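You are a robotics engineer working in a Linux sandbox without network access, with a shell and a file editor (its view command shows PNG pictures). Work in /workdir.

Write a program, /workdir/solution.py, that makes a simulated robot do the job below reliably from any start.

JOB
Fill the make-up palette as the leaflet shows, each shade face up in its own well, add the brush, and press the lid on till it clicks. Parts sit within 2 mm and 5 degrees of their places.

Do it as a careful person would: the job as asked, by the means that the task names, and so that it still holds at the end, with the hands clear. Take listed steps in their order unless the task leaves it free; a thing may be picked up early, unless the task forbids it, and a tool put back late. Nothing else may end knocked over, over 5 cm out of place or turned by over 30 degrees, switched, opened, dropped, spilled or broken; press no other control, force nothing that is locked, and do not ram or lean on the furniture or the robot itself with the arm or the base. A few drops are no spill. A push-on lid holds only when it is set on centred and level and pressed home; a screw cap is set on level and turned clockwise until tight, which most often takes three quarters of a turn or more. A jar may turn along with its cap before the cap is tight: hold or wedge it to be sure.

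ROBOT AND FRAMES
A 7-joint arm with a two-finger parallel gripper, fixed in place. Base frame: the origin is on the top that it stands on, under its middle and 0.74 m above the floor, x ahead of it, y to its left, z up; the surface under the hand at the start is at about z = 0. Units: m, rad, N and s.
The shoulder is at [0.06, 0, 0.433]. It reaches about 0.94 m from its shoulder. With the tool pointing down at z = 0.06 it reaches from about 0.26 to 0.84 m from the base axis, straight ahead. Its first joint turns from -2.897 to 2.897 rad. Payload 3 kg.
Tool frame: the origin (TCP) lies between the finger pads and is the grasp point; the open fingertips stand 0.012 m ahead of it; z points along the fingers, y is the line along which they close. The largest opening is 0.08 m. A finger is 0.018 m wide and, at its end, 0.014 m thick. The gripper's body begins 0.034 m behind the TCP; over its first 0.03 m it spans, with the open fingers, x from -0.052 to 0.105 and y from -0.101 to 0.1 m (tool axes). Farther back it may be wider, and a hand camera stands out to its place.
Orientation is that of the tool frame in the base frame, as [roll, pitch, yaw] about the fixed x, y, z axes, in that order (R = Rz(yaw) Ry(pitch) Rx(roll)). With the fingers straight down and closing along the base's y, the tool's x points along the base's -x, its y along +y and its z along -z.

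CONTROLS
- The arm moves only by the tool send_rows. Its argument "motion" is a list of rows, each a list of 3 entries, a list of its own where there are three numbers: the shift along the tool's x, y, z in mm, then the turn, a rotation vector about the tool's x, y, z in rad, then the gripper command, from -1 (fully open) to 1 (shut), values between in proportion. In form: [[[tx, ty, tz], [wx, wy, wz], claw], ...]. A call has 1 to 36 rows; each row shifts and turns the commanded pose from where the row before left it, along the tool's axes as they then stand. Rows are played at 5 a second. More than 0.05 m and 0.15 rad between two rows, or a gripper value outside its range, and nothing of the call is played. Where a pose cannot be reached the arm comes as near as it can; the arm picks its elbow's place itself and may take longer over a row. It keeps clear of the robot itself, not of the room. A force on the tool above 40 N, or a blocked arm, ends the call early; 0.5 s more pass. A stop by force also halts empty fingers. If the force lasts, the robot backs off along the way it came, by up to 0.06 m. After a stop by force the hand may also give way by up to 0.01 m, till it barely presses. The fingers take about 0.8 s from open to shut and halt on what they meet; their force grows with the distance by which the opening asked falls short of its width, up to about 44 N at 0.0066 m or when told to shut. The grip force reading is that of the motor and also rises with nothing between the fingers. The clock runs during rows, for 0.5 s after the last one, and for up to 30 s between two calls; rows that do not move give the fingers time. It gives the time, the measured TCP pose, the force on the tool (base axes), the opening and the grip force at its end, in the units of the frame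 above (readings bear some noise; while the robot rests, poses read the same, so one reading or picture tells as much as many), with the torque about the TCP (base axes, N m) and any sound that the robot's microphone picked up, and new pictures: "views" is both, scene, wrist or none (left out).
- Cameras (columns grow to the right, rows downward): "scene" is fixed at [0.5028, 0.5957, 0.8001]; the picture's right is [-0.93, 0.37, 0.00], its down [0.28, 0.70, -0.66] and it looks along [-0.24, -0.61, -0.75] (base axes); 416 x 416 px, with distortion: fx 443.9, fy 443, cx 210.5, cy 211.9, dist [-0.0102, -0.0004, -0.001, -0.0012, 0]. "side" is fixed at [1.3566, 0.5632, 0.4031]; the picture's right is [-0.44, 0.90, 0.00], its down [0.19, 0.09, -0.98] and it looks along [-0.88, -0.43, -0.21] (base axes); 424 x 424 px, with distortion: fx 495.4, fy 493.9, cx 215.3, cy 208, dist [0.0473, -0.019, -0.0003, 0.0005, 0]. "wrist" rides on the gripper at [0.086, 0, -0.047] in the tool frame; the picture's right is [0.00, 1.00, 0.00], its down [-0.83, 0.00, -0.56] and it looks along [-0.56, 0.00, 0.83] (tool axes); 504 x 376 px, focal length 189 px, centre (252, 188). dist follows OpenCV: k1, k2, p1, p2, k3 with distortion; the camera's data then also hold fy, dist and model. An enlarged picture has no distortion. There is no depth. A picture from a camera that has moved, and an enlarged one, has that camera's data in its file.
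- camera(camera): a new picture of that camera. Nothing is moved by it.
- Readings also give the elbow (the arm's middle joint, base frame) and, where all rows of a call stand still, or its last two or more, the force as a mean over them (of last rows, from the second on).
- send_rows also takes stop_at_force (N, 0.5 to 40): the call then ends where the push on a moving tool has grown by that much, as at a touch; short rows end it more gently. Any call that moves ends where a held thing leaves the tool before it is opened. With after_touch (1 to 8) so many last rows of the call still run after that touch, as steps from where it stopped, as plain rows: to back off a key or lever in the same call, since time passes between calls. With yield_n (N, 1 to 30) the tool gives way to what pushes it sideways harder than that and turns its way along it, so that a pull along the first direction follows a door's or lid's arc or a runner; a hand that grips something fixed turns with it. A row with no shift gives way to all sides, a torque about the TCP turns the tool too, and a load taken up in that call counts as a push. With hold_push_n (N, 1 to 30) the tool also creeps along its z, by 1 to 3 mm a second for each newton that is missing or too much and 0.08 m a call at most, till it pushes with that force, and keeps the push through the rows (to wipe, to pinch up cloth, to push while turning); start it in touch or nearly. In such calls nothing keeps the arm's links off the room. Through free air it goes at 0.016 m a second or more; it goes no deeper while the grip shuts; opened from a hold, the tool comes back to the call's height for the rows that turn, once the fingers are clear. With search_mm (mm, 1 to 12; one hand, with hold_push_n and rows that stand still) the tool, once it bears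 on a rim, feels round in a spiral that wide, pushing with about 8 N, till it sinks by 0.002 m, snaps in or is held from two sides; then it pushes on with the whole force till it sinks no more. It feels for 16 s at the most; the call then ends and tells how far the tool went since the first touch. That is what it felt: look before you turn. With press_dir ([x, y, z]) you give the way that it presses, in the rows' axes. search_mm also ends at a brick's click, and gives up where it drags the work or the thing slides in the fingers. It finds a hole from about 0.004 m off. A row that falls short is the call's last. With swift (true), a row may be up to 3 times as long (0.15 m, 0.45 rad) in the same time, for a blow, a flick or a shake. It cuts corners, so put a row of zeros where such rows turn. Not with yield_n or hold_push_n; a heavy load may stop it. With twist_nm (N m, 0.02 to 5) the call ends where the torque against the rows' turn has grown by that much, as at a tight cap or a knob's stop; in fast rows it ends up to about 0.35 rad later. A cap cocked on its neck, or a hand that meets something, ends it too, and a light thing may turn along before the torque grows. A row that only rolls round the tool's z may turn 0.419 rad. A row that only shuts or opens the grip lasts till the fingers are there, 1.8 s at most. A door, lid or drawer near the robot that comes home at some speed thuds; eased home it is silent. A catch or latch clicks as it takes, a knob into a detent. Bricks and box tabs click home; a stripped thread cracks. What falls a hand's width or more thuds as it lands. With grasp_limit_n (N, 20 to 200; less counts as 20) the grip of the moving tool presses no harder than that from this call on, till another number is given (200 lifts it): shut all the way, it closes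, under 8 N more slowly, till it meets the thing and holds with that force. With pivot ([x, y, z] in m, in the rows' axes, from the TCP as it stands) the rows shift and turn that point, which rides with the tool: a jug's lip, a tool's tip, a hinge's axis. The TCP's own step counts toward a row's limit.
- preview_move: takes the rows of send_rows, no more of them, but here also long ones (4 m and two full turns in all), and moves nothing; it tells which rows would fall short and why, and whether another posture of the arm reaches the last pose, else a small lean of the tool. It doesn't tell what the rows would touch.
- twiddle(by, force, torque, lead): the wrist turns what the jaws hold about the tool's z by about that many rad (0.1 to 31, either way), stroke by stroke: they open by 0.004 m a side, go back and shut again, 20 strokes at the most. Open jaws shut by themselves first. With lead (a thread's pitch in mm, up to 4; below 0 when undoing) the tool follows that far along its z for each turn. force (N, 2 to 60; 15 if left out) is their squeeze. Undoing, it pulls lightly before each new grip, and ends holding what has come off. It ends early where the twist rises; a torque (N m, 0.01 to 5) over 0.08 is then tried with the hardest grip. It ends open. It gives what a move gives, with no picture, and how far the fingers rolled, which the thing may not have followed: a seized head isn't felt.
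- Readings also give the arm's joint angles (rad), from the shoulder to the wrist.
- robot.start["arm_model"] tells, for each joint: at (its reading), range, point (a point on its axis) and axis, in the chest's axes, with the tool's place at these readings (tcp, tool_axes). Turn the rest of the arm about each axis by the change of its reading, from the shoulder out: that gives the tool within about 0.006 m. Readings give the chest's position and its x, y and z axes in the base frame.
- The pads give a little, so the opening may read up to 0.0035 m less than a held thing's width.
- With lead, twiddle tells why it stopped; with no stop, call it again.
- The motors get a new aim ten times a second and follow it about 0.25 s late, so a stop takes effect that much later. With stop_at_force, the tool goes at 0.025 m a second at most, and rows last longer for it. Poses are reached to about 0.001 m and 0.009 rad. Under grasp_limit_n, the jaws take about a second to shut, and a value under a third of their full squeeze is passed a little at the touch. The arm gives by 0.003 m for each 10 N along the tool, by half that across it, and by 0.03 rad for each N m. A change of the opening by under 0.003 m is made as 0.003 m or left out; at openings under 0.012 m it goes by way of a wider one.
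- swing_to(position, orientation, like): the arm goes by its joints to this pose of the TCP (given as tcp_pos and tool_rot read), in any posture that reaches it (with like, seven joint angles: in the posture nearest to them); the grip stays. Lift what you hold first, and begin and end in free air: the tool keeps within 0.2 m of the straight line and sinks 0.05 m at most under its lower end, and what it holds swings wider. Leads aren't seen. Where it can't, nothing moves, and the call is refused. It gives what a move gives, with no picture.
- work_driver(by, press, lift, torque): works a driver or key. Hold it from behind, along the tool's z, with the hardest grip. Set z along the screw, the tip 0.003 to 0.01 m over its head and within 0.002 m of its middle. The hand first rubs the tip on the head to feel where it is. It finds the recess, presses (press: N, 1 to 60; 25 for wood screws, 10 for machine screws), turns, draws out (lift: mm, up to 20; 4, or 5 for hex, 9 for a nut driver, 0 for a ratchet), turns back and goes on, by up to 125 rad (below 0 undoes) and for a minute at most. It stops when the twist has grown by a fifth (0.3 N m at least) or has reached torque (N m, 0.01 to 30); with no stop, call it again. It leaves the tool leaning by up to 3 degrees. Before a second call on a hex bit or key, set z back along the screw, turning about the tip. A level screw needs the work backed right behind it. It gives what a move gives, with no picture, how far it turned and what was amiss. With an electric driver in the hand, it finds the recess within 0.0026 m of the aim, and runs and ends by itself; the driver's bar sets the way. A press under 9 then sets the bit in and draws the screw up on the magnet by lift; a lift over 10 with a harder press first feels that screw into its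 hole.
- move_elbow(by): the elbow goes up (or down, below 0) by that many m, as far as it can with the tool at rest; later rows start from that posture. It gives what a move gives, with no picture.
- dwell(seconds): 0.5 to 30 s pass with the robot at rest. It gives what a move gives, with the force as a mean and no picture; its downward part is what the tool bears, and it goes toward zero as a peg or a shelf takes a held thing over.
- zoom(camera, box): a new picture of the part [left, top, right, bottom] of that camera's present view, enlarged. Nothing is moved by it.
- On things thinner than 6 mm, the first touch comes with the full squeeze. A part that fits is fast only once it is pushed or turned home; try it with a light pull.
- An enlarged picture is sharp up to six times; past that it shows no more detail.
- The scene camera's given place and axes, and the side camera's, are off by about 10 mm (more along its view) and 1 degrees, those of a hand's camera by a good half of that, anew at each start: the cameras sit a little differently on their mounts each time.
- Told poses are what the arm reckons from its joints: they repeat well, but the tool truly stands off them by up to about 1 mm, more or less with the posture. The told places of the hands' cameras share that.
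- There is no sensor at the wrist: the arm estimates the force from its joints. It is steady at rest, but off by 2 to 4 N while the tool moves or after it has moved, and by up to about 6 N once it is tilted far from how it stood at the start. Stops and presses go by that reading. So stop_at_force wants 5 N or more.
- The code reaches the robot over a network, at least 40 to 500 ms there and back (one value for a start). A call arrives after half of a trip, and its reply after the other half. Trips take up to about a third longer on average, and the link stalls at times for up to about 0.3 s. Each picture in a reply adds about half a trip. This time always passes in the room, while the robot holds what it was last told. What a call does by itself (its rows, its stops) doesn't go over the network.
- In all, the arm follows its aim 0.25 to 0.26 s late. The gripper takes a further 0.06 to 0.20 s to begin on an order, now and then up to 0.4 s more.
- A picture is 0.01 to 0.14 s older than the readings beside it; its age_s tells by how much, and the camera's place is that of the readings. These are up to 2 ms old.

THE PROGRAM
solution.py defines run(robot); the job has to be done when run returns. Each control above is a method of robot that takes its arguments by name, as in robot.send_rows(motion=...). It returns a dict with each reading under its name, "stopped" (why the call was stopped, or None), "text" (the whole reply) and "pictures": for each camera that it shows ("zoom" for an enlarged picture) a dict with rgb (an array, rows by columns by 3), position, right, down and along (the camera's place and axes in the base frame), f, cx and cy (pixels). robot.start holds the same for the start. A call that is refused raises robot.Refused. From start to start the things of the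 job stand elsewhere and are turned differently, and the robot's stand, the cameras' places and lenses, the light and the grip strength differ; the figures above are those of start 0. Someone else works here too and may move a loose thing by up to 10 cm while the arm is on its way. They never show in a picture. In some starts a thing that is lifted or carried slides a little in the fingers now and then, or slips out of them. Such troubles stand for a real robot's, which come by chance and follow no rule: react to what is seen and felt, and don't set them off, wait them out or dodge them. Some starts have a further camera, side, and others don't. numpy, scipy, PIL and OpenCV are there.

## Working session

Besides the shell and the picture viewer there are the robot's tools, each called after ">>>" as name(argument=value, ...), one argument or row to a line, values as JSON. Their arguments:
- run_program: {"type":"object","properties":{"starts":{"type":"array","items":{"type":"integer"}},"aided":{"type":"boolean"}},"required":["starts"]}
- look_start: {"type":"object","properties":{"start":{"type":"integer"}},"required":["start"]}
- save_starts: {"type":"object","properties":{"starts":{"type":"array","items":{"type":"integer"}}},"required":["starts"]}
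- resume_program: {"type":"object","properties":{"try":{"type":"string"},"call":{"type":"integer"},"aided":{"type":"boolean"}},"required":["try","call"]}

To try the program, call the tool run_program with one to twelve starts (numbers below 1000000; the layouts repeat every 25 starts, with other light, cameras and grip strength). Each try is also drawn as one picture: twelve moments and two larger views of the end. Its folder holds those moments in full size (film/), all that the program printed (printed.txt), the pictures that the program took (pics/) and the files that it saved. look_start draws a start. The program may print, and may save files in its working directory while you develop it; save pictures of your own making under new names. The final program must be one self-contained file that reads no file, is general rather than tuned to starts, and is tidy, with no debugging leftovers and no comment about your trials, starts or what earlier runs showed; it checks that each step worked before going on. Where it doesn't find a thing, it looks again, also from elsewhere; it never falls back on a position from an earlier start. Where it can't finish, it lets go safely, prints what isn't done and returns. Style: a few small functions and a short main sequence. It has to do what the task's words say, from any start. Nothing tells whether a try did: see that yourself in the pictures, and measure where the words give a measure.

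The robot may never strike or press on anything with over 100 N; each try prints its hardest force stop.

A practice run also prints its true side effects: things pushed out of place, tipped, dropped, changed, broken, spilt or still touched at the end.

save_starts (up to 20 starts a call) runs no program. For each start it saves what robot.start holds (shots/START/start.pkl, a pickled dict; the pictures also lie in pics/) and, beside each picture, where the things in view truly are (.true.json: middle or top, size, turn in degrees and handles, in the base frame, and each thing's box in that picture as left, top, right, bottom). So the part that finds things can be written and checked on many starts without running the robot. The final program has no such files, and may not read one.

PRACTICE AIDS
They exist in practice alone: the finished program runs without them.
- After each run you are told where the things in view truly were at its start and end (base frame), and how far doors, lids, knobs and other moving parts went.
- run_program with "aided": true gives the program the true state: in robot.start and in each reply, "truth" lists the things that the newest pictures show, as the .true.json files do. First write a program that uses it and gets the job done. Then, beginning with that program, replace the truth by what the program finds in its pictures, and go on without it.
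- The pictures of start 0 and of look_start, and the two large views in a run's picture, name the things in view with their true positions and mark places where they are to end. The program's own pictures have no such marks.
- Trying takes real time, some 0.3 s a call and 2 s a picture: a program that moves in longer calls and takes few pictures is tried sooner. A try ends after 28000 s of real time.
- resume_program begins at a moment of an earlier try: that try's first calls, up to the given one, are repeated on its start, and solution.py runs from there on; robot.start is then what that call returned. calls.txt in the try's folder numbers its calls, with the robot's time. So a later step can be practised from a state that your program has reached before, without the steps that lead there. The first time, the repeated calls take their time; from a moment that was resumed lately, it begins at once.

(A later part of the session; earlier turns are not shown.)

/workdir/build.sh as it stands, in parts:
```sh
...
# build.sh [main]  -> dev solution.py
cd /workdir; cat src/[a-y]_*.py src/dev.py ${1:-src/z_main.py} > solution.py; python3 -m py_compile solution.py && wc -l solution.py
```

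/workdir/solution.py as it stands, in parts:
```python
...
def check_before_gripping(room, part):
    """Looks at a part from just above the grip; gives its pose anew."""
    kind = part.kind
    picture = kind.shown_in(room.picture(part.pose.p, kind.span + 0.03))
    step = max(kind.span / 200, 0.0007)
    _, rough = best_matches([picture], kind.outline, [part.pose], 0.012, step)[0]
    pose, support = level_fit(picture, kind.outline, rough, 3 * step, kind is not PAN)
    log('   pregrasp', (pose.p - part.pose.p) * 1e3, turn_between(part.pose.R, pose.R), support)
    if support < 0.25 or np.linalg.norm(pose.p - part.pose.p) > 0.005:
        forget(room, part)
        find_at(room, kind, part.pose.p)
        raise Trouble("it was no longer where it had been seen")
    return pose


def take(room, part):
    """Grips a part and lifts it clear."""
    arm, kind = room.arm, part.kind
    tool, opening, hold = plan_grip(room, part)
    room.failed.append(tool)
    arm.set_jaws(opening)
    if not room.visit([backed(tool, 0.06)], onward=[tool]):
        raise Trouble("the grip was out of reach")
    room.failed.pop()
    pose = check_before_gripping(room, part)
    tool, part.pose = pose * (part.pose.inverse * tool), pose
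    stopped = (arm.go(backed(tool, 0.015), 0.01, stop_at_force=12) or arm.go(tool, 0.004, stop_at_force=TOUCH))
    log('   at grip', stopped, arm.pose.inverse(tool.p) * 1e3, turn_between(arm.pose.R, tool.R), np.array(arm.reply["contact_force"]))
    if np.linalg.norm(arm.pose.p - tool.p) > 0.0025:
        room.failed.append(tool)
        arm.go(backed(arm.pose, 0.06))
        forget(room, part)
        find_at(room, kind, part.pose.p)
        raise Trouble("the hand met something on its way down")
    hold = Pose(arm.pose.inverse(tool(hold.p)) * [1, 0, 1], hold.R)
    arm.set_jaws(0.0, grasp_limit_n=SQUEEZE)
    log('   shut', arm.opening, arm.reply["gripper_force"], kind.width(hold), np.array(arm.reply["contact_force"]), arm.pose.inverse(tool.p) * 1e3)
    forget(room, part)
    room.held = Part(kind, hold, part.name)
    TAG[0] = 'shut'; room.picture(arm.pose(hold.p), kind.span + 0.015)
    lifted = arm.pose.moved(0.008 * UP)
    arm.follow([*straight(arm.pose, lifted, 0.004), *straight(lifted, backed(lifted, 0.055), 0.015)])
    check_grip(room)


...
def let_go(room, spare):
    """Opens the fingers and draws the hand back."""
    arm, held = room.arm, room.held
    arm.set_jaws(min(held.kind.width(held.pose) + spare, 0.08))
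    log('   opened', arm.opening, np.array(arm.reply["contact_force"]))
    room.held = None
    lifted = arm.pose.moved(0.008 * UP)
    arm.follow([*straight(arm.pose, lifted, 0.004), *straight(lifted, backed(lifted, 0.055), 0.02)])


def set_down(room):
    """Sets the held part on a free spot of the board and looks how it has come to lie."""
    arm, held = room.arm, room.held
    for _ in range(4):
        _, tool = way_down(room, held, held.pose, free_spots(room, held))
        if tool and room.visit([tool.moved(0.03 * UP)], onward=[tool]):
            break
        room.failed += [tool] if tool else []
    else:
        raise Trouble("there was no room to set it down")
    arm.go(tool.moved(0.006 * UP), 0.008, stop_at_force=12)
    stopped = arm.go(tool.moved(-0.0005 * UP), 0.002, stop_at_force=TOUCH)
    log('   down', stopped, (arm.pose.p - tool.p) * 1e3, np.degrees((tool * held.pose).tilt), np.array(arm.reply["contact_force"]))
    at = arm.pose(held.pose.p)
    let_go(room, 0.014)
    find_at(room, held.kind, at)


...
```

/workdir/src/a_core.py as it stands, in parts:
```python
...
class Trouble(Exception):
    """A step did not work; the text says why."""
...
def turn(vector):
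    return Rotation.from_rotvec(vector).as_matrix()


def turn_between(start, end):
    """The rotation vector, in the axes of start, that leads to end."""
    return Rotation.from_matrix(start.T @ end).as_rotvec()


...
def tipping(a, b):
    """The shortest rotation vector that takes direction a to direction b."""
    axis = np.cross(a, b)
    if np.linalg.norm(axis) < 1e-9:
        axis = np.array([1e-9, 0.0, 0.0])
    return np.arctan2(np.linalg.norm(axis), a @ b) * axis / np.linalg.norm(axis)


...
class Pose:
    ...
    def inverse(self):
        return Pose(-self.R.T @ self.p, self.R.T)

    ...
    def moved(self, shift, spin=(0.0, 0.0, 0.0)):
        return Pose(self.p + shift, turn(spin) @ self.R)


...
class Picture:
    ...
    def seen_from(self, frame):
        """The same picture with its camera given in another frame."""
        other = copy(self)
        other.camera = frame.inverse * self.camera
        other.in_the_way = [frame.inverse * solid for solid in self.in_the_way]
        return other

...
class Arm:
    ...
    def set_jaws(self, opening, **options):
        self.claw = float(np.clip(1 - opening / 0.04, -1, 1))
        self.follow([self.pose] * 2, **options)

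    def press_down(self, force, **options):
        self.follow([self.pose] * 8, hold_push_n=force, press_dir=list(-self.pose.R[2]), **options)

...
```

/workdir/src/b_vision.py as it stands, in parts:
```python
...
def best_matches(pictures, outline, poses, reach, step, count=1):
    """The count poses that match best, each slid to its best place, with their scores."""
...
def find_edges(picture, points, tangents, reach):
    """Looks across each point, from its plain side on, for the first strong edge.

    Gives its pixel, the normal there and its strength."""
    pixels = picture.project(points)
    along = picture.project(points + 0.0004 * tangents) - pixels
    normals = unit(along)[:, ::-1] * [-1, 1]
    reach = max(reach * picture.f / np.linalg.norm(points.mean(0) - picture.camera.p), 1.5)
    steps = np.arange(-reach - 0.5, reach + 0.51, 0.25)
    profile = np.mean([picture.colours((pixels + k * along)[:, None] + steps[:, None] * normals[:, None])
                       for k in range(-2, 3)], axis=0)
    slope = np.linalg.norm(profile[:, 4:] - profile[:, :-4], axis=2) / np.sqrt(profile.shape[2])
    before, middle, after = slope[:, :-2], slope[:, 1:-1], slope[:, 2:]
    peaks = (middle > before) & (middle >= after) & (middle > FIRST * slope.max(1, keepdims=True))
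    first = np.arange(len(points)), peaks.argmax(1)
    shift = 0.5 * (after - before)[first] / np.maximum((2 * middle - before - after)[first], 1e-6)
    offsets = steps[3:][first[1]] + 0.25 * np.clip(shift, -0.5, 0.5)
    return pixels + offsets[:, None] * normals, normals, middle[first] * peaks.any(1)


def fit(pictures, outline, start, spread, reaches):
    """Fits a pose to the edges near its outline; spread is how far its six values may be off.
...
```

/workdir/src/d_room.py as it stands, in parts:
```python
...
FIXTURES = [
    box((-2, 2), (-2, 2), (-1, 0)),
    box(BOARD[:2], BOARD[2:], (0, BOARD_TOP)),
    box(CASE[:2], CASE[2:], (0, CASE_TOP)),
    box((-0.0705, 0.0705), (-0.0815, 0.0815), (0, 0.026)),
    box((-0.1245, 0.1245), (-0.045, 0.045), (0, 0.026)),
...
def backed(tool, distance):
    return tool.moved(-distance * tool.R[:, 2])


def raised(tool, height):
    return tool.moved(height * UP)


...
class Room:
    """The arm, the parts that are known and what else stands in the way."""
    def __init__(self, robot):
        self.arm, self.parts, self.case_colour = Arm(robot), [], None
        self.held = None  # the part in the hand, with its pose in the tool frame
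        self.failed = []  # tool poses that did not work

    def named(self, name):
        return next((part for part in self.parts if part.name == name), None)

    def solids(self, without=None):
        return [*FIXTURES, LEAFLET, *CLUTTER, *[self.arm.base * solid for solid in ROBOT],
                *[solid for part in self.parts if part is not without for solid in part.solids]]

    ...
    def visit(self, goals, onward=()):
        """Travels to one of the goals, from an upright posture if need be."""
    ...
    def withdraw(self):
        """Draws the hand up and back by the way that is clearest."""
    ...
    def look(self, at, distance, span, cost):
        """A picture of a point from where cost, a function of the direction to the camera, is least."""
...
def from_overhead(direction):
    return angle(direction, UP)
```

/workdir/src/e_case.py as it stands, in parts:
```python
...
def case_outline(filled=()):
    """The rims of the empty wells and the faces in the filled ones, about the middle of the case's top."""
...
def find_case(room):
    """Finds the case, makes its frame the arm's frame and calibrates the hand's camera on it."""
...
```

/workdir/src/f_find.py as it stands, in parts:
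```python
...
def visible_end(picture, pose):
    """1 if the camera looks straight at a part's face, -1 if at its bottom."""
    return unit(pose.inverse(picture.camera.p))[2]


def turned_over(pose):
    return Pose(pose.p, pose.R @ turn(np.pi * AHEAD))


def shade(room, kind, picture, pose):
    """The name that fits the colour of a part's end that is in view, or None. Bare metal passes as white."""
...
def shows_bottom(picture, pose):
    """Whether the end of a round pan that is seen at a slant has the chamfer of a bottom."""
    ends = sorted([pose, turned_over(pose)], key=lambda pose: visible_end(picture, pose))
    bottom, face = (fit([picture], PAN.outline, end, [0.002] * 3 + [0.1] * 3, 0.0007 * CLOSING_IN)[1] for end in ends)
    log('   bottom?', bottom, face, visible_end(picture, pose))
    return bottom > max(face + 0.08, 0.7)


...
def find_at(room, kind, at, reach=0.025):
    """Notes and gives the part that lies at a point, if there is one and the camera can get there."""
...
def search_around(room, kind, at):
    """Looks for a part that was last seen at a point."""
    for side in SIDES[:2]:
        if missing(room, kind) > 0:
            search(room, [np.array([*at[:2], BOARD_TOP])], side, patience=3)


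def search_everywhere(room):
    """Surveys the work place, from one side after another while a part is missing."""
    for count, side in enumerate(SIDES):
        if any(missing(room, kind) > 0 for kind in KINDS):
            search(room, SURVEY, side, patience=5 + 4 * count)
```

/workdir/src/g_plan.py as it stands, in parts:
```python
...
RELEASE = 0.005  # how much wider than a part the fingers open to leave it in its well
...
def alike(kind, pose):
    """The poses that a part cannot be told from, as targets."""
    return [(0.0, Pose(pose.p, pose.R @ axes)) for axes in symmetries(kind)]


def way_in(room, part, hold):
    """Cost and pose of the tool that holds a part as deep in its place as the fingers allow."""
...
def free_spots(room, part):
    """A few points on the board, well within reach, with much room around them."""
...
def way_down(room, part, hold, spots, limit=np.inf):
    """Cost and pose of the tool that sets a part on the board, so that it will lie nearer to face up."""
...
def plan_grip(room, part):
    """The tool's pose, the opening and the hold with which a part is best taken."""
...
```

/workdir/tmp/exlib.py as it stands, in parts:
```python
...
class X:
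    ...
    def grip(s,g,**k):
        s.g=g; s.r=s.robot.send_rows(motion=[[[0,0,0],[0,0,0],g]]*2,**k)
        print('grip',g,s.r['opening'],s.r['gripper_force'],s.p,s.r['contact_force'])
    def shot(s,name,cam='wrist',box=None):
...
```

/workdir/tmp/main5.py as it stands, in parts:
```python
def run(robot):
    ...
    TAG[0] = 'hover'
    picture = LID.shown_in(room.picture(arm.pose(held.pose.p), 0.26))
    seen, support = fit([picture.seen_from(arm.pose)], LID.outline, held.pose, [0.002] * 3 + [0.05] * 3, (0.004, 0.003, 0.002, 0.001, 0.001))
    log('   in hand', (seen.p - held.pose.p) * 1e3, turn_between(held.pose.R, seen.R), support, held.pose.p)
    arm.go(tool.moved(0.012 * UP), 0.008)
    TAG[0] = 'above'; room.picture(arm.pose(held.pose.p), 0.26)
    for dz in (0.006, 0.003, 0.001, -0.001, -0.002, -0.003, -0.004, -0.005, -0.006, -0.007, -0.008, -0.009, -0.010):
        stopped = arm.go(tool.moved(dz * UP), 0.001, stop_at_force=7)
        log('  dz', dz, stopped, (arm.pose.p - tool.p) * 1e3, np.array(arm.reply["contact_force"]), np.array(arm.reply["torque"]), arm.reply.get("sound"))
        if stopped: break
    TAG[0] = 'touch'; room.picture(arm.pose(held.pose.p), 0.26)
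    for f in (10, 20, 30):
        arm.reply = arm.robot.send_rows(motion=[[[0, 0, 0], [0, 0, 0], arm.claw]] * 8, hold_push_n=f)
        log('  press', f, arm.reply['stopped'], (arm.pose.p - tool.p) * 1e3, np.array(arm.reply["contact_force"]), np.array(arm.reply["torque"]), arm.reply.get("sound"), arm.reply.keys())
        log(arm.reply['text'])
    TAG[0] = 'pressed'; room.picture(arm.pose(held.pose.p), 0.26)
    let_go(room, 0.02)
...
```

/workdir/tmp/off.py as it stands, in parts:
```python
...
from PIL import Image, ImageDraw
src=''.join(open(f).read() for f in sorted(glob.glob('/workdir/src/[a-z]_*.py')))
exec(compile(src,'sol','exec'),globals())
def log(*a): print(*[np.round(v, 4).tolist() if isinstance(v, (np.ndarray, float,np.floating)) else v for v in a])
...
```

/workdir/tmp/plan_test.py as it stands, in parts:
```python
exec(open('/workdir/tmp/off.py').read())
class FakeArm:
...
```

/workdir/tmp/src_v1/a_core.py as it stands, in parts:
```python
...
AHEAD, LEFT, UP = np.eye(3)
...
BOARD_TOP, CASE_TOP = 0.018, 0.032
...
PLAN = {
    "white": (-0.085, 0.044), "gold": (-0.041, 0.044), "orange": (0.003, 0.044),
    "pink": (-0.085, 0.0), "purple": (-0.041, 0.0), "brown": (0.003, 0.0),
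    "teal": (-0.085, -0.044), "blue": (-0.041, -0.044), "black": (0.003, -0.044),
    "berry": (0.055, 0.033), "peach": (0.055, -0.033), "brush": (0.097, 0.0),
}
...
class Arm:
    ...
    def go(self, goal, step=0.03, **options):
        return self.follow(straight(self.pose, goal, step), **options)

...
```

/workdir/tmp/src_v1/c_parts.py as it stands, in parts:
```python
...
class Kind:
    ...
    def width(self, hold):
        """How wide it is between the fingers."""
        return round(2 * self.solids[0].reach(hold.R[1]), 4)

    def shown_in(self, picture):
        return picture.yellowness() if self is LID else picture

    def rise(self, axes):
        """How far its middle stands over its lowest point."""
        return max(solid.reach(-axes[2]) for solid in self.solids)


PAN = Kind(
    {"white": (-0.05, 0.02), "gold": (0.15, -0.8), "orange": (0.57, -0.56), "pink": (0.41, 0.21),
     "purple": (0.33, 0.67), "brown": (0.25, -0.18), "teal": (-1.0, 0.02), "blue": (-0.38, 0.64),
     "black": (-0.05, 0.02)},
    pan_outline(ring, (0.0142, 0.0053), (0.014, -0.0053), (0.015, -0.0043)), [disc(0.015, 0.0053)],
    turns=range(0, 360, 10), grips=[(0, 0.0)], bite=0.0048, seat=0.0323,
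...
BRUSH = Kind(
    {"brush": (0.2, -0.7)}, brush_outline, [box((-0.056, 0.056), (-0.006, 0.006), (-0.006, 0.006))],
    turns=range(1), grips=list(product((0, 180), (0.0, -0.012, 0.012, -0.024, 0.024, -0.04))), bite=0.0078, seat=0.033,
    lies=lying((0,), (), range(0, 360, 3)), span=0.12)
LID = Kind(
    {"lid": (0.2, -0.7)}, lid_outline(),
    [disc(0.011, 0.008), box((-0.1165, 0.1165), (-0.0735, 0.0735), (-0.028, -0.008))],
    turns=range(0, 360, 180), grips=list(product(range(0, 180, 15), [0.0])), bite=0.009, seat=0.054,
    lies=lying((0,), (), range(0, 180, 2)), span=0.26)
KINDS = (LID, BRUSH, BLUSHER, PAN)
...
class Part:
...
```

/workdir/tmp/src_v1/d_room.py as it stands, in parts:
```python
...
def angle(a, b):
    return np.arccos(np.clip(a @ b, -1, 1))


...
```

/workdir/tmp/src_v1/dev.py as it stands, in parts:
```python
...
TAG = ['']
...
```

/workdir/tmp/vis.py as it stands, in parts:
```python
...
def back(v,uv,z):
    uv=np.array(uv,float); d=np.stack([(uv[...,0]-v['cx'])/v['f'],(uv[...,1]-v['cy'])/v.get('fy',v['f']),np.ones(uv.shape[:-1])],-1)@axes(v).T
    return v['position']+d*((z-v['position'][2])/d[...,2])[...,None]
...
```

```bash
cd /workdir; sed -i '/^FIRST = 0.5$/d; s/middle > FIRST \* slope/middle > 0.35 * slope/' src/b_vision.py
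cat > src/h_steps.py <<'E'
# ---------------------------------------------------------------- taking and placing

TOUCH = 7  # N


def forget(room, part):
    room.parts = [other for other in room.parts if other is not part]


def look_again(room, part):
    """Finds a part anew that is not where or as it was thought to be."""
    forget(room, part)
    find_at(room, part.kind, part.pose.p)
    search_around(room, part.kind, part.pose.p)


def seen_from_hand(room, part):
    """The pose of a part as it looks from where the hand is, or None if it is not there as known."""
    kind = part.kind
    picture, step = room.picture(part.pose.p, kind.span + 0.03), max(kind.span / 200, 0.0007)
    _, rough = best_matches([kind.shown_in(picture)], kind.outline, [part.pose], 0.012, step)[0]
    spread = [0.003, 0.003, 1e-6, 1e-6, 1e-6, 1e-6 if kind is PAN else 0.05]
    pose, support = fit([kind.shown_in(picture)], kind.outline, rough, spread, step * CLOSING_IN)
    log('   pregrasp', (pose.p - part.pose.p) * 1e3, turn_between(part.pose.R, pose.R), support)
    return pose if support > 0.3 and np.linalg.norm(pose.p - part.pose.p) < 0.005 else None


def take(room, part):
    """Grips a part and lifts it clear."""
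    arm, kind = room.arm, part.kind
    tool, opening, hold = plan_grip(room, part)
    arm.set_jaws(opening)
    if not room.visit([backed(tool, 0.055)], onward=[tool]):
        room.failed.append(tool)
        raise Trouble("the grip was out of reach")
    pose = seen_from_hand(room, part)
    if not pose:
        look_again(room, part)
        raise Trouble("it was no longer where it had been seen")
    tool = pose * (part.pose.inverse * tool)
    arm.go(backed(tool, 0.015), 0.01, stop_at_force=12) or arm.go(tool, 0.004, stop_at_force=TOUCH)
    log('   at grip', arm.pose.inverse(tool.p) * 1e3, turn_between(arm.pose.R, tool.R), np.array(arm.reply["contact_force"]))
    if np.linalg.norm(arm.pose.p - tool.p) > 0.002:
        room.failed.append(tool)
        arm.go(backed(arm.pose, 0.055))
        look_again(room, part)
        raise Trouble("the hand met something on its way down")
    hold = Pose(arm.pose.inverse(tool(hold.p)) * [1, 0, 1], hold.R)
    arm.set_jaws(0.0, grasp_limit_n=200 if kind is LID else 28)
    log('   shut', arm.opening, arm.reply["gripper_force"], kind.width(hold), np.array(arm.reply["contact_force"]), arm.pose.inverse(tool.p) * 1e3)
    forget(room, part)
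    room.held = Part(kind, hold, part.name)
    if not -0.006 < arm.opening - kind.width(hold) < 0.002:
        room.failed.append(tool)
        let_go(room, opening)
        look_again(room, part)
        raise Trouble("the fingers did not close on it as they should")
    room.withdraw()


def let_go(room, opening):
    """Opens the fingers and draws the hand back."""
    room.arm.set_jaws(min(opening, 0.08))
    log('   opened', room.arm.opening, np.array(room.arm.reply["contact_force"]))
    room.held = None
    room.withdraw()


def still_held(room):
    return room.arm.opening > room.held.kind.width(room.held.pose) - 0.007


def look_in_hand(room, picture):
    """Measures how the held part sits in the fingers now."""
    held, kind = room.held, room.held.kind
    if not still_held(room):
        raise Trouble("it slipped out of the fingers")
    picture, step = picture.seen_from(room.arm.pose), max(kind.span / 200, 0.0006)
    guesses = [held.pose.moved(sag * UP, tip * LEFT) for sag in (-0.002, 0.0, 0.003, 0.006) for tip in np.linspace(-0.6, 0.6, 13)]
    slipped = [pose for _, pose in best_matches([kind.shown_in(picture)], kind.outline, guesses, 0.012, step, count=3)]
    fits = [fit([kind.shown_in(picture)], kind.outline, pose, [0.002] * 3 + [0.05] * 3, step * CLOSING_IN)
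            for pose in (held.pose, *slipped)]
    pose, support = max([(fits[0][0], fits[0][1] + 0.08), *fits[1:]], key=lambda found: found[1])
    log('   in hand', (pose.p - held.pose.p) * 1e3, np.degrees(tipping(held.pose.R[:, 2], pose.R[:, 2])), support, [round(f[1], 2) for f in fits])
    if support < 0.35:
        return
    if kind is PAN:
        pose = Pose(pose.p, turn(tipping(held.pose.R[:, 2], pose.R[:, 2]) * LEFT) @ held.pose.R)
        if held.name == "white" and 0.3 < visible_end(picture, pose) < 0.8 and shows_bottom(picture, pose):
            pose, held.name = turned_over(pose), None
    held.pose = pose


def seen_case(room, picture):
    """The small shift by which the case appears to stand off its place."""
    picture, top = copy(picture), Pose(CASE_TOP * UP)
    held = [room.arm.pose * room.held.solids[0]] if room.held else []
    picture.in_the_way = [*picture.in_the_way, *held, *[Pose(-0.001 * UP) * part.solids[0] for part in room.parts]]
    outline = case_outline([part.name for part in room.parts if part.placed])
    pose, support = fit([picture], outline, room.case_shift * top, [0.002] * 3 + [1e-6, 1e-6, 0.01], 0.0008 * CLOSING_IN)
    log('   wells', (pose.p - top.p) * 1e3, turn_between(top.R, pose.R), support)
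    return (pose * top.inverse).moved((CASE_TOP - pose.p[2]) * UP) if support > 0.45 else room.case_shift


def hover(room, plan, height):
    """Brings the held part to that height over where plan would have it; gives the tool's pose there."""
    for _ in range(4):
        _, tool = plan()
        if tool and room.visit([raised(tool, height)], onward=[tool]):
            return tool
        room.failed += [tool] if tool else []
    raise Trouble("there was no way to its place")


def set_down(room):
    """Sets the held part on a free spot of the board and looks how it has come to lie."""
    arm, held = room.arm, room.held
    look_in_hand(room, room.picture(arm.pose(held.pose.p), held.kind.span + 0.03))
    tool = hover(room, lambda: way_down(room, held, held.pose, free_spots(room, held)), 0.03)
    arm.go(raised(tool, 0.006), 0.008, stop_at_force=12) or arm.go(raised(tool, -0.0007), 0.002, stop_at_force=TOUCH)
    log('   down', (arm.pose.p - tool.p) * 1e3, np.degrees((tool * held.pose).tilt), np.array(arm.reply["contact_force"]))
    left = Part(held.kind, arm.pose * held.pose)
    let_go(room, held.kind.width(held.pose) + 0.012)
    look_again(room, left)


def aim(room):
    """Holds the part over its place, looks at both and gives the tool's pose that sets it in."""
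    arm, held = room.arm, room.held
    for _ in range(3):
        tool = hover(room, lambda: way_in(room, held, held.pose), 0.03)
        target = tool * held.pose
        picture = room.picture((arm.pose(held.pose.p) + target.p) / 2, held.kind.span + 0.05)
        room.case_shift = seen_case(room, picture)
        look_in_hand(room, picture)
        aimed = target * held.pose.inverse
        if held.name and np.linalg.norm(aimed.p - tool.p) < 0.003 and angle(aimed.R[:, 2], tool.R[:, 2]) < 0.05:
            return room.case_shift * aimed.moved(max(tool.p[2] - aimed.p[2], 0) * UP)
    raise Trouble("it does not keep still in the fingers")


def lower(room, tool):
    """Lowers the held part into its place, feeling for the way in if it lands on the rim."""
    arm, held = room.arm, room.held
    depth = CASE_TOP - (tool(held.pose.p)[2] - held.kind.rise(np.eye(3)))
    (arm.go(raised(tool, depth + 0.011), 0.008, stop_at_force=12) or arm.go(raised(tool, depth + 0.003), 0.004, stop_at_force=12)
     or arm.go(tool, 0.0015, stop_at_force=TOUCH))
    log('   in', (arm.pose.p - tool.p) * 1e3, np.array(arm.reply["contact_force"]), 'depth', depth * 1e3)
    if 0.5 * depth < arm.pose.p[2] - tool.p[2] < depth + 0.002:
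        arm.press_down(9, search_mm=4)
        log('   searched', (arm.pose.p - tool.p) * 1e3, arm.reply["text"][:300])
    if arm.pose.p[2] - tool.p[2] > 0.5 * depth or not still_held(room):
        room.withdraw()
        raise Trouble("it did not go into its place")


def is_seated(room, part):
    """Whether a part's pose is that of its place, face up."""
    goal = room.case_shift * part.goal
    off = np.abs(part.pose.p - goal.p)
    askew = min(np.linalg.norm(turn_between(goal.R, pose.R)) for _, pose in alike(part.kind, part.pose))
    if part.kind is BRUSH:
        askew = angle(goal.R[:, 0], part.pose.R[:, 0])
    if part.kind is PAN:
        askew = part.pose.tilt
    log('   seated', part.name, (part.pose.p - goal.p) * 1e3, np.degrees(askew))
    return bool(part.name) and np.hypot(*off[:2]) < 0.002 and off[2] < 0.002 and askew * part.kind.span < 0.0026


def confirm(room, part, picture):
    """Checks in a picture, and from closer by if that leaves doubt, that a part sits in its place."""
    kind, picture = part.kind, copy(picture)
    forget(room, part)
    picture.in_the_way = [*picture.in_the_way, Pose(-0.0005 * UP) * FIXTURES[2]]
    part.pose, support = fit([kind.shown_in(picture)], kind.outline, room.case_shift * part.goal,
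                             [0.001] * 3 + [0.03] * 3, max(kind.span / 200, 0.0008) * CLOSING_IN)
    log('   confirm', support)
    if support > 0.5 and shade(room, kind, picture, part.pose) == part.name and is_seated(room, part):
        room.parts.append(part)
    else:
        look_again(room, Part(kind, part.goal))
    found = room.named(part.name)
    if not (found and is_seated(room, found)):
        raise Trouble("it does not sit in its place")
    found.pose, found.placed = found.goal, True


def press_home(room):
    """Presses on the held lid, harder if need be, till it clicks."""
    for force in (12, 22, 32):
        room.arm.press_down(force)
        log('   pressed', force, room.arm.pose.p * 1e3, np.array(room.arm.reply["contact_force"]), room.arm.heard)
        if any(sound in room.arm.heard for sound in ("snap", "click")):
            return
    room.withdraw()
    raise Trouble("it did not click")


def put_in(room):
    """Sets the held part into its place, lets go and checks how it sits."""
    held, tool = room.held, aim(room)
    room.arm.heard = ""
    lower(room, tool)
    if held.kind is LID:
        press_home(room)
    let_go(room, held.kind.width(held.pose) + RELEASE)
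    confirm(room, held, room.picture(held.goal.p, held.kind.span + 0.02))


E
cat > src/z_main.py <<'E'
# ---------------------------------------------------------------- the job

def locate(room, name):
    """The part of that name or, while there is none, one of its kind that lies with its face hidden."""
    kind = next(kind for kind in KINDS if name in kind.shades)
    for _ in range(2):
        part = room.named(name) or next((part for part in room.parts if part.kind is kind and not part.name), None)
        if part:
            return part
        search_everywhere(room)
    raise Trouble("it was not found")


def is_done(room, name):
    return bool(room.named(name) and room.named(name).placed)


def recover(room, failures):
    """Looks for a part that has left the fingers; sets down one that has failed to go in twice."""
    held = room.held
    if held and not still_held(room):
        lost = room.arm.pose(held.pose.p)
        let_go(room, 0.03)
        search_around(room, held.kind, lost)
    elif held and failures % 2 == 0:
        set_down(room)


def place(room, name):
    """Brings one part into its place, with a new grip where the first one will not do."""
    failures = 0
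    for _ in range(16):
        log('==', name, room.held and room.held.name); TAG[0] = name
        try:
            if not room.held:
                take(room, locate(room, name))
            if room.held.name == name and way_in(room, room.held, room.held.pose)[1]:
                put_in(room)
                return
            set_down(room)
        except Trouble as why:
            print(f"{name}: {why}")
            log('TROUBLE', name, why)
            failures += 1
            with suppress(Trouble):
                recover(room, failures)
        if is_done(room, name):
            return
    raise Trouble(f"the {name} could not be placed")


def check_palette(room):
    """Looks over the filled palette and puts right what no longer sits in its well."""
    picture = room.look(CASE_TOP * UP, 0.22, 0.27, lambda direction: abs(from_overhead(direction) - 0.3))
    room.case_shift = seen_case(room, picture)
    for name in PLAN:
        try:
            confirm(room, room.named(name), picture)
        except Trouble:
            place(room, name)


def clear_hands(room):
    """Leaves what is still held on what lies below it and takes the hand away."""
    if room.held:
        room.arm.go(raised(room.arm.pose, -0.3), 0.005, stop_at_force=TOUCH)
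        let_go(room, room.arm.opening + 0.012)
    room.arm.go(raised(room.arm.pose, 0.08))


def run(robot):
    room = Room(robot)
    try:
        find_case(room)
        TAG[0] = 'search'
        search_everywhere(room)
        for name in PLAN:
            place(room, name)
        TAG[0] = 'check'
        check_palette(room)
        place(room, "lid")
    except Trouble as why:
        print(f"Stopped, because {why}.")
    clear_hands(room)
    left = [name for name in (*PLAN, "lid") if not is_done(room, name)]
    print(f"Not done: {', '.join(left)}." if left else "The palette is filled and its lid has clicked on.")
E
python3 - <<'E'
def sub(f,a,b,n=1):
    s=open(f).read(); assert a in s,(f,a); open(f,'w').write(s.replace(a,b))
sub('/workdir/src/d_room.py','''        self.failed = []  # tool poses that did not work
''','''        self.failed = []  # tool poses that did not work
        self.case_shift = Pose(np.zeros(3))  # the case has some play between its guides
''')
s=open('/workdir/tmp/off.py').read().replace("[a-z]_*.py","[a-y]_*.py"); open('/workdir/tmp/off.py','w').write(s)
E
./build.sh; cat tmp/plan_test.py | head -30
```

```text
1543 solution.py
exec(open('/workdir/tmp/off.py').read())
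class FakeArm:
    opening=0.08
def room_of(st):
    T=truth0(st)
    if 'empty palette case' in T: b=T['empty palette case']; case=Pose(np.array([*b['centre'][:2],0]),turn(np.radians(b['yaw'])*UP))
    elif 'palette work board' not in T: return None
    else:
        b=T['palette work board']; case=Pose(np.array([*b['centre'][:2],0]),turn(np.radians(b['yaw'])*UP))*Pose(np.array([0,-0.04,0]))
    room=Room.__new__(Room); room.arm=FakeArm(); room.arm.base=case.inverse; room.parts=[]; room.failed=[]; room.held=None
    for k,t in T.items():
        kind=PAN if 'eyeshadow pan' in k else BLUSHER if 'blusher' in k else BRUSH if 'brush' in k else LID if 'lid' in k else None
        if not kind: continue
        pose=room.arm.base*Pose(np.array(t['centre']),turn(np.radians(t['yaw'])*UP)); tilt=np.radians(t['tilt']) if kind in (PAN,BLUSHER) else 0
        if 0.2<tilt<1.3:
            x,y=pose.p[:2]; d=[(abs(x-BOARD[0]),-AHEAD),(abs(x-BOARD[1]),AHEAD),(abs(y-BOARD[2]),-LEFT),(abs(y-BOARD[3]),LEFT)]
            out=min(d,key=lambda e:e[0])[1]; pose=Pose(pose.p,turn(heading(out)*UP)@turn(tilt*LEFT))
        elif tilt>=1.3: pose=Pose(pose.p,pose.R@turn(tilt*LEFT))
        if kind is LID: pose=pose.moved(0.01*UP)
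        room.parts.append(Part(kind,pose,{'small':'brush','clear':'lid'}.get(k.split()[0],k.split()[0])))
    return room
if __name__=='__main__':
  log=lambda *a:None
  for st in map(int,sys.argv[1:]):
    room=room_of(st); out=[]; t0=time.time()
    if not room: continue
    for name in [*PLAN,'lid']:
        part=room.named(name)
        if not part: out.append(name+':?'); continue
        s=f'{name}'+(f'[{np.degrees(part.pose.tilt):.0f}]' if part.pose.tilt>0.1 else '')+':'
```

>>> run_program(
  starts=[9,1],
)

```text
start 9: the program ran to its end; ended at 1073 s after 574 calls; force stops 1, the hardest at 40 N; side effects: none; picture: runs/016_start9/film.png
truly, at the start (base frame, m): white eyeshadow pan middle [0.288, 0.146, 0.005], turned 74.0 degrees; gold eyeshadow pan middle [0.46, -0.038, 0.024], turned 144.0 degrees; orange eyeshadow pan middle [0.445, 0.088, 0.024], turned 3.0 degrees; pink eyeshadow pan middle [0.57, -0.025, 0.024], turned -58.0 degrees; purple eyeshadow pan middle [0.243, 0.091, 0.005], turned 126.0 degrees; brown eyeshadow pan middle [0.407, 0.246, 0.006], turned 117.0 degrees; teal eyeshadow pan middle [0.4, 0.123, 0.024], turned -149.0 degrees; blue eyeshadow pan middle [0.487, 0.131, 0.024], turned -87.0 degrees; black eyeshadow pan middle [0.586, 0.123, 0.024], turned -24.0 degrees; berry blusher pan middle [0.05, -0.22, 0.023], turned -137.0 degrees; peach blusher pan middle [0.107, -0.163, 0.023], turned -134.0 degrees; small eyeshadow brush middle [0.512, -0.106, 0.024], turned 9.0 degrees; clear palette lid middle [0.172, -0.368, 0.036], turned 32.0 degrees; palette leaflet middle [0.524, -0.311, 0.133], turned -135.0 degrees; palette work board middle [0.322, -0.11, 0.013], turned -135.0 degrees; empty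 palette case middle [0.294, -0.082, 0.025], turned -135.0 degrees
truly, at the end (base frame, m): white eyeshadow pan middle [0.385, -0.052, 0.033], turned 142.0 degrees; gold eyeshadow pan middle [0.354, -0.084, 0.033], turned 107.0 degrees; orange eyeshadow pan middle [0.323, -0.115, 0.033], turned -33.0 degrees; pink eyeshadow pan middle [0.354, -0.021, 0.033], turned -90.0 degrees; purple eyeshadow pan middle [0.324, -0.052, 0.033], turned -45.0 degrees; brown eyeshadow pan middle [0.292, -0.084, 0.033], turned -5.0 degrees; teal eyeshadow pan middle [0.323, 0.01, 0.033], turned 155.0 degrees; blue eyeshadow pan middle [0.292, -0.022, 0.033], turned -161.0 degrees; black eyeshadow pan middle [0.261, -0.052, 0.033], turned -100.0 degrees; berry blusher pan middle [0.279, -0.143, 0.032], turned -44.0 degrees; peach blusher pan middle [0.232, -0.097, 0.032], turned -135.0 degrees; small eyeshadow brush middle [0.227, -0.151, 0.033], turned -45.0 degrees; clear palette lid middle [0.294, -0.081, 0.044], turned 45.0 degrees; empty palette case middle [0.294, -0.081, 0.025], turned -135.0 degrees; palette work board middle [0.322, -0.11, 0.013], turned -135.0 degrees; palette leaflet middle [0.524, -0.311, 0.133], turned -135.0 degrees
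white: the grip was out of reach
white: the grip was out of reach
gold: it does not sit in its place
purple: the hand met something on its way down
purple: it was no longer where it had been seen
The palette is filled and its lid has clicked on.

start 1: the program ran to its end; ended at 3456 s after 2613 calls; force stops 0; side effects: none; picture: runs/016_start1/film.png
truly, at the start (base frame, m): white eyeshadow pan middle [0.664, -0.118, 0.006], turned 66.0 degrees; gold eyeshadow pan middle [0.601, -0.357, 0.024], turned 55.0 degrees; orange eyeshadow pan middle [0.494, -0.151, 0.024], turned 6.0 degrees; pink eyeshadow pan middle [0.729, -0.422, 0.024], turned -152.0 degrees; purple eyeshadow pan middle [0.611, -0.25, 0.024], turned 106.0 degrees; brown eyeshadow pan middle [0.575, -0.123, 0.014], turned -46.0 degrees; teal eyeshadow pan middle [0.467, -0.097, 0.006], turned -145.0 degrees; blue eyeshadow pan middle [0.694, -0.259, 0.024], turned 98.0 degrees; black eyeshadow pan middle [0.632, -0.423, 0.024], turned 159.0 degrees; berry blusher pan middle [0.13, -0.191, 0.023], turned 178.0 degrees; peach blusher pan middle [0.21, -0.191, 0.023], turned -179.0 degrees; small eyeshadow brush middle [0.509, -0.411, 0.024], turned 133.0 degrees; clear palette lid middle [0.157, -0.396, 0.036], turned 180.0 degrees; empty palette case middle [0.4, -0.266, 0.025], turned 180.0 degrees; palette work board middle [0.4, -0.306, 0.013], turned 180.0 degrees; palette leaflet middle [0.4, -0.591, 0.133], turned 180.0 degrees
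truly, at the end (base frame, m): white eyeshadow pan middle [0.484, -0.311, 0.033], turned -11.0 degrees; gold eyeshadow pan middle [0.601, -0.357, 0.024], turned 55.0 degrees; orange eyeshadow pan middle [0.494, -0.151, 0.024], turned 6.0 degrees; pink eyeshadow pan middle [0.729, -0.422, 0.024], turned -152.0 degrees; purple eyeshadow pan middle [0.611, -0.25, 0.024], turned 106.0 degrees; brown eyeshadow pan middle [0.575, -0.123, 0.014], turned -46.0 degrees; teal eyeshadow pan middle [0.467, -0.097, 0.006], turned -145.0 degrees; blue eyeshadow pan middle [0.694, -0.259, 0.024], turned 98.0 degrees; black eyeshadow pan middle [0.632, -0.423, 0.024], turned 159.0 degrees; berry blusher pan middle [0.13, -0.191, 0.023], turned 178.0 degrees; peach blusher pan middle [0.21, -0.191, 0.023], turned -179.0 degrees; small eyeshadow brush middle [0.51, -0.41, 0.024], turned 133.0 degrees; clear palette lid middle [0.157, -0.396, 0.036], turned 180.0 degrees; empty palette case middle [0.4, -0.266, 0.025], turned 180.0 degrees; palette work board middle [0.4, -0.306, 0.013], turned 180.0 degrees; palette leaflet middle [0.4, -0.591, 0.133], turned 180.0 degrees
white: it does not sit in its place
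white: it was not found
white: it was not found
white: it was not found
white: no grip is free
white: no grip is free
white: no grip is free
white: no grip is free
white: no grip is free
white: no grip is free
white: no grip is free
white: no grip is free
white: no grip is free
white: no grip is free
white: no grip is free
white: no grip is free
Stopped, because the white could not be placed.
Not done: white, gold, orange, pink, purple, brown, teal, blue, black, berry, peach, brush, lid.
```

```bash
cd /workdir; sed -n '/^== white/,$p' runs/016_start1/log.txt | grep -v -e '  q ' | cut -c1-200 | head -60; grep -c untwist runs/016_start*/log.txt; grep -B6 -A3 '      !' runs/016_start9/log.txt | cut -c1-220
```

```text
== white None
  plan white cost 0.3677 slant 0.0 hold [0.0, 0.0, 11.0] lean 0.0 open 0.044 free 4.3
   visit [-0.2638, -0.1484, 0.0713] ok
  [pic 38] white t 171.4 cpu 27.6
   pregrasp [0.354, 0.2208, 0.0] [-0.0, 0.0, -0.0] 0.6382
   at grip [0.0511, 0.307, 1.1003] [0.0016, 0.004, -0.005] [-0.2, -0.5, -0.6]
   shut 0.0283 21.1 0.03 [0.5, -0.2, -0.2] [0.2436, 0.1965, 0.6993]
   visit [-0.0851, 0.044, 0.0755] ok
  [pic 39] white t 182.5 cpu 27.8
   wells [0.2124, 0.0528, 0.1719] [0.0, 0.0, 0.0007] 0.8454
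   in hand [-1.1136, -0.7102, 0.3968] [0.069, 1.0399, 0.0] 0.8713 [np.float64(0.79), np.float64(0.22), np.float64(0.73), np.float64(0.23)]
   bottom? 0.6958 0.7908 0.5603
   in [0.0401, 0.4958, 0.5238] [-0.1, 0.0, 0.0] depth 3.9002
   opened 0.0354 [-0.7, 0.0, 0.2]
  [pic 40] white t 189.8 cpu 28.0
   confirm 0.7023
   shade white [-0.0553, 0.0081, 0.055] 0.2925
   seated white [-0.6772, 0.2891, -2.5034] 0.9242
   visit [-0.1077, 0.0371, 0.0974] ok
  [pic 41] white t 191.6 cpu 28.1
  inspect white [-0.085, 0.044, 0.0323] -> [-0.0882, 0.0429, 0.0252] 23.7731 0.0
   visit [-0.0659, 0.0297, 0.1024] ok
  [pic 42] white t 195.1 cpu 28.6
     2nd [-0.0847, 0.0445, 0.0355] 165.4506 0.357
   visit [-0.1114, 0.0555, 0.263] ok
  [pic 43] white t 198.9 cpu 29.8
 spot 0.4906 [-0.121, 0.0296, 0.0173]
   visit [-0.1428, 0.0389, 0.0824] ok
  [pic 44] white t 201.0 cpu 30.2
  inspect white [-0.121, 0.0296, 0.0173] -> [-0.1036, 0.0506, 0.0478] 74.5371 0.1027
   visit [-0.1205, 0.0401, 0.0918] ok
  [pic 45] white t 205.5 cpu 30.7
     2nd [-0.1256, 0.0268, -0.0028] 82.8866 0.0
 spot 0.445 [-0.0838, 0.0764, 0.0173]
   visit [-0.0857, 0.0733, 0.0865] ok
  [pic 46] white t 207.9 cpu 31.9
  inspect white [-0.0838, 0.0764, 0.0173] -> [-0.1041, 0.0673, 0.041] 66.2341 0.6479
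   visit [-0.0803, 0.0686, 0.1061] ok
  [pic 47] white t 212.1 cpu 32.6
     2nd [-0.0529, 0.1059, 0.0462] 54.1952 0.1866
 spot 0.4163 [0.059, 0.0776, 0.0173]
   visit [0.0556, 0.0789, 0.0865] ok
  [pic 48] white t 215.7 cpu 33.6
  inspect white [0.059, 0.0776, 0.0173] -> [0.0661, 0.0798, 0.0239] 88.4499 0.0
   visit [0.0595, 0.0881, 0.0918] ok
  [pic 49] white t 219.7 cpu 34.2
     2nd [0.0842, 0.058, 0.0396] 82.5577 0.2048
   visit [-0.0818, 0.0154, 0.263] ok
  [pic 50] white t 223.2 cpu 35.4
 spot 0.4293 [-0.0838, 0.0752, 0.0173]
   visit [-0.0892, 0.0521, 0.0824] ok
  [pic 51] white t 225.5 cpu 35.7
  inspect white [-0.0838, 0.0752, 0.0173] -> [-0.0756, 0.0927, 0.0346] 95.3912 0.1466
   visit [-0.06, 0.0765, 0.0884] ok
  [pic 52] white t 229.7 cpu 36.4
     2nd [-0.1031, 0.065, 0.0198] 85.4565 0.0
 spot 0.4216 [-0.055, 0.0776, 0.0173]
   visit [-0.0584, 0.0789, 0.0865] ok
  [pic 53] white t 232.5 cpu 37.6
  inspect white [-0.055, 0.0776, 0.0173] -> [-0.025, 0.0561, 0.048] 61.8019 0.1112
runs/016_start1/log.txt:45
runs/016_start9/log.txt:7
   at grip [0.5532, -0.3171, -0.5458] [0.0015, 0.0017, 0.0046] [-0.2, -0.5, 1.1]
   shut 0.0288 22.2 0.03 [-0.4, -0.6, 1.1] [0.4853, -0.3888, -0.4036]
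  [pic 87] purple t 666.8 cpu 132.5
   in hand [2.2732, -0.5287, -1.602] [2.2327, 6.5041, -1.0411] 0.4772 [np.float64(0.4), np.float64(0.23), np.float64(0.26), np.float64(0.32)]
   visit [-0.213, 0.0154, 0.0652] ok
      q [1.497, 1.173, -0.895, 2.283, 0.565, 0.801, -1.178]
      ! stopped in row 4: the force on the tool changed by as much as was asked; the commanded pose now lies on the row's line, as far along as the tool got None
   down [-0.4443, 0.1604, 1.2626] 103.4959 [2.3, 0.8, 3.0]
   opened 0.0417 [1.7, 0.6, 1.9]
   visit [-0.176, -0.0327, 0.22] ok
--
   visit [0.097, -0.0056, 0.0799] ok
      q [0.019, 0.485, -0.354, 2.845, 1.59, 0.243, -1.145]
  [pic 119] brush t 1012.0 cpu 180.6
   wells [0.3207, -0.2086, 0.0] [-0.0, -0.0, -0.0016] 0.0
   in hand [0.0, 0.0, 0.0] [0.0, 0.0, 0.0] 0.08 [0.0, 0.0, 0.0, 0.0]
   in [0.3116, -0.2934, 0.0195] [0.2, -1.7, 0.3] depth -0.6822
      ! stopped in row 8: the force on the tool passed its limit at 40 N (the readings are from after the stop); the commanded pose is now the measured one None
   searched [-0.3145, 2.4667, -3.8805] t: 1022.2
tcp_pos: [0.222, -0.1485, 0.046]
tool_rot: [3.142, -0.171, 2.361]
--
   shut 0.021 21.8 0.022 [0.4, -1.1, 1.1] [0.2126, 0.625, 0.1933]
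   visit [0.0009, -0.0015, 0.095] ok
      q [-0.403, 0.328, -0.077, 2.967, -0.532, 0.021, 0.312]
  [pic 123] lid t 1055.4 cpu 183.7
   wells [-1.1172, -0.26, 0.0966] [-0.0, -0.0, 0.0009] 0.7713
   in hand [-0.2357, -0.2601, 0.2327] [-0.295, 0.0312, -0.052] 0.8103 [np.float64(0.73), np.float64(0.73), np.float64(0.73), np.float64(0.73)]
      ! stopped in row 6: the force on the tool changed by as much as was asked; the commanded pose now lies on the row's line, as far along as the tool got None
   in [-0.229, -0.0961, 0.7344] [0.0, -1.4, 4.1] depth 6.0
      ! None snap
   pressed 12 [-0.2965, -2.1128, 64.8] [-0.6, -2.3, 10.4] snap
   opened 0.0269 [1.6, -2.2, 1.1]
  [pic 124] lid t 1068.9 cpu 184.8
```

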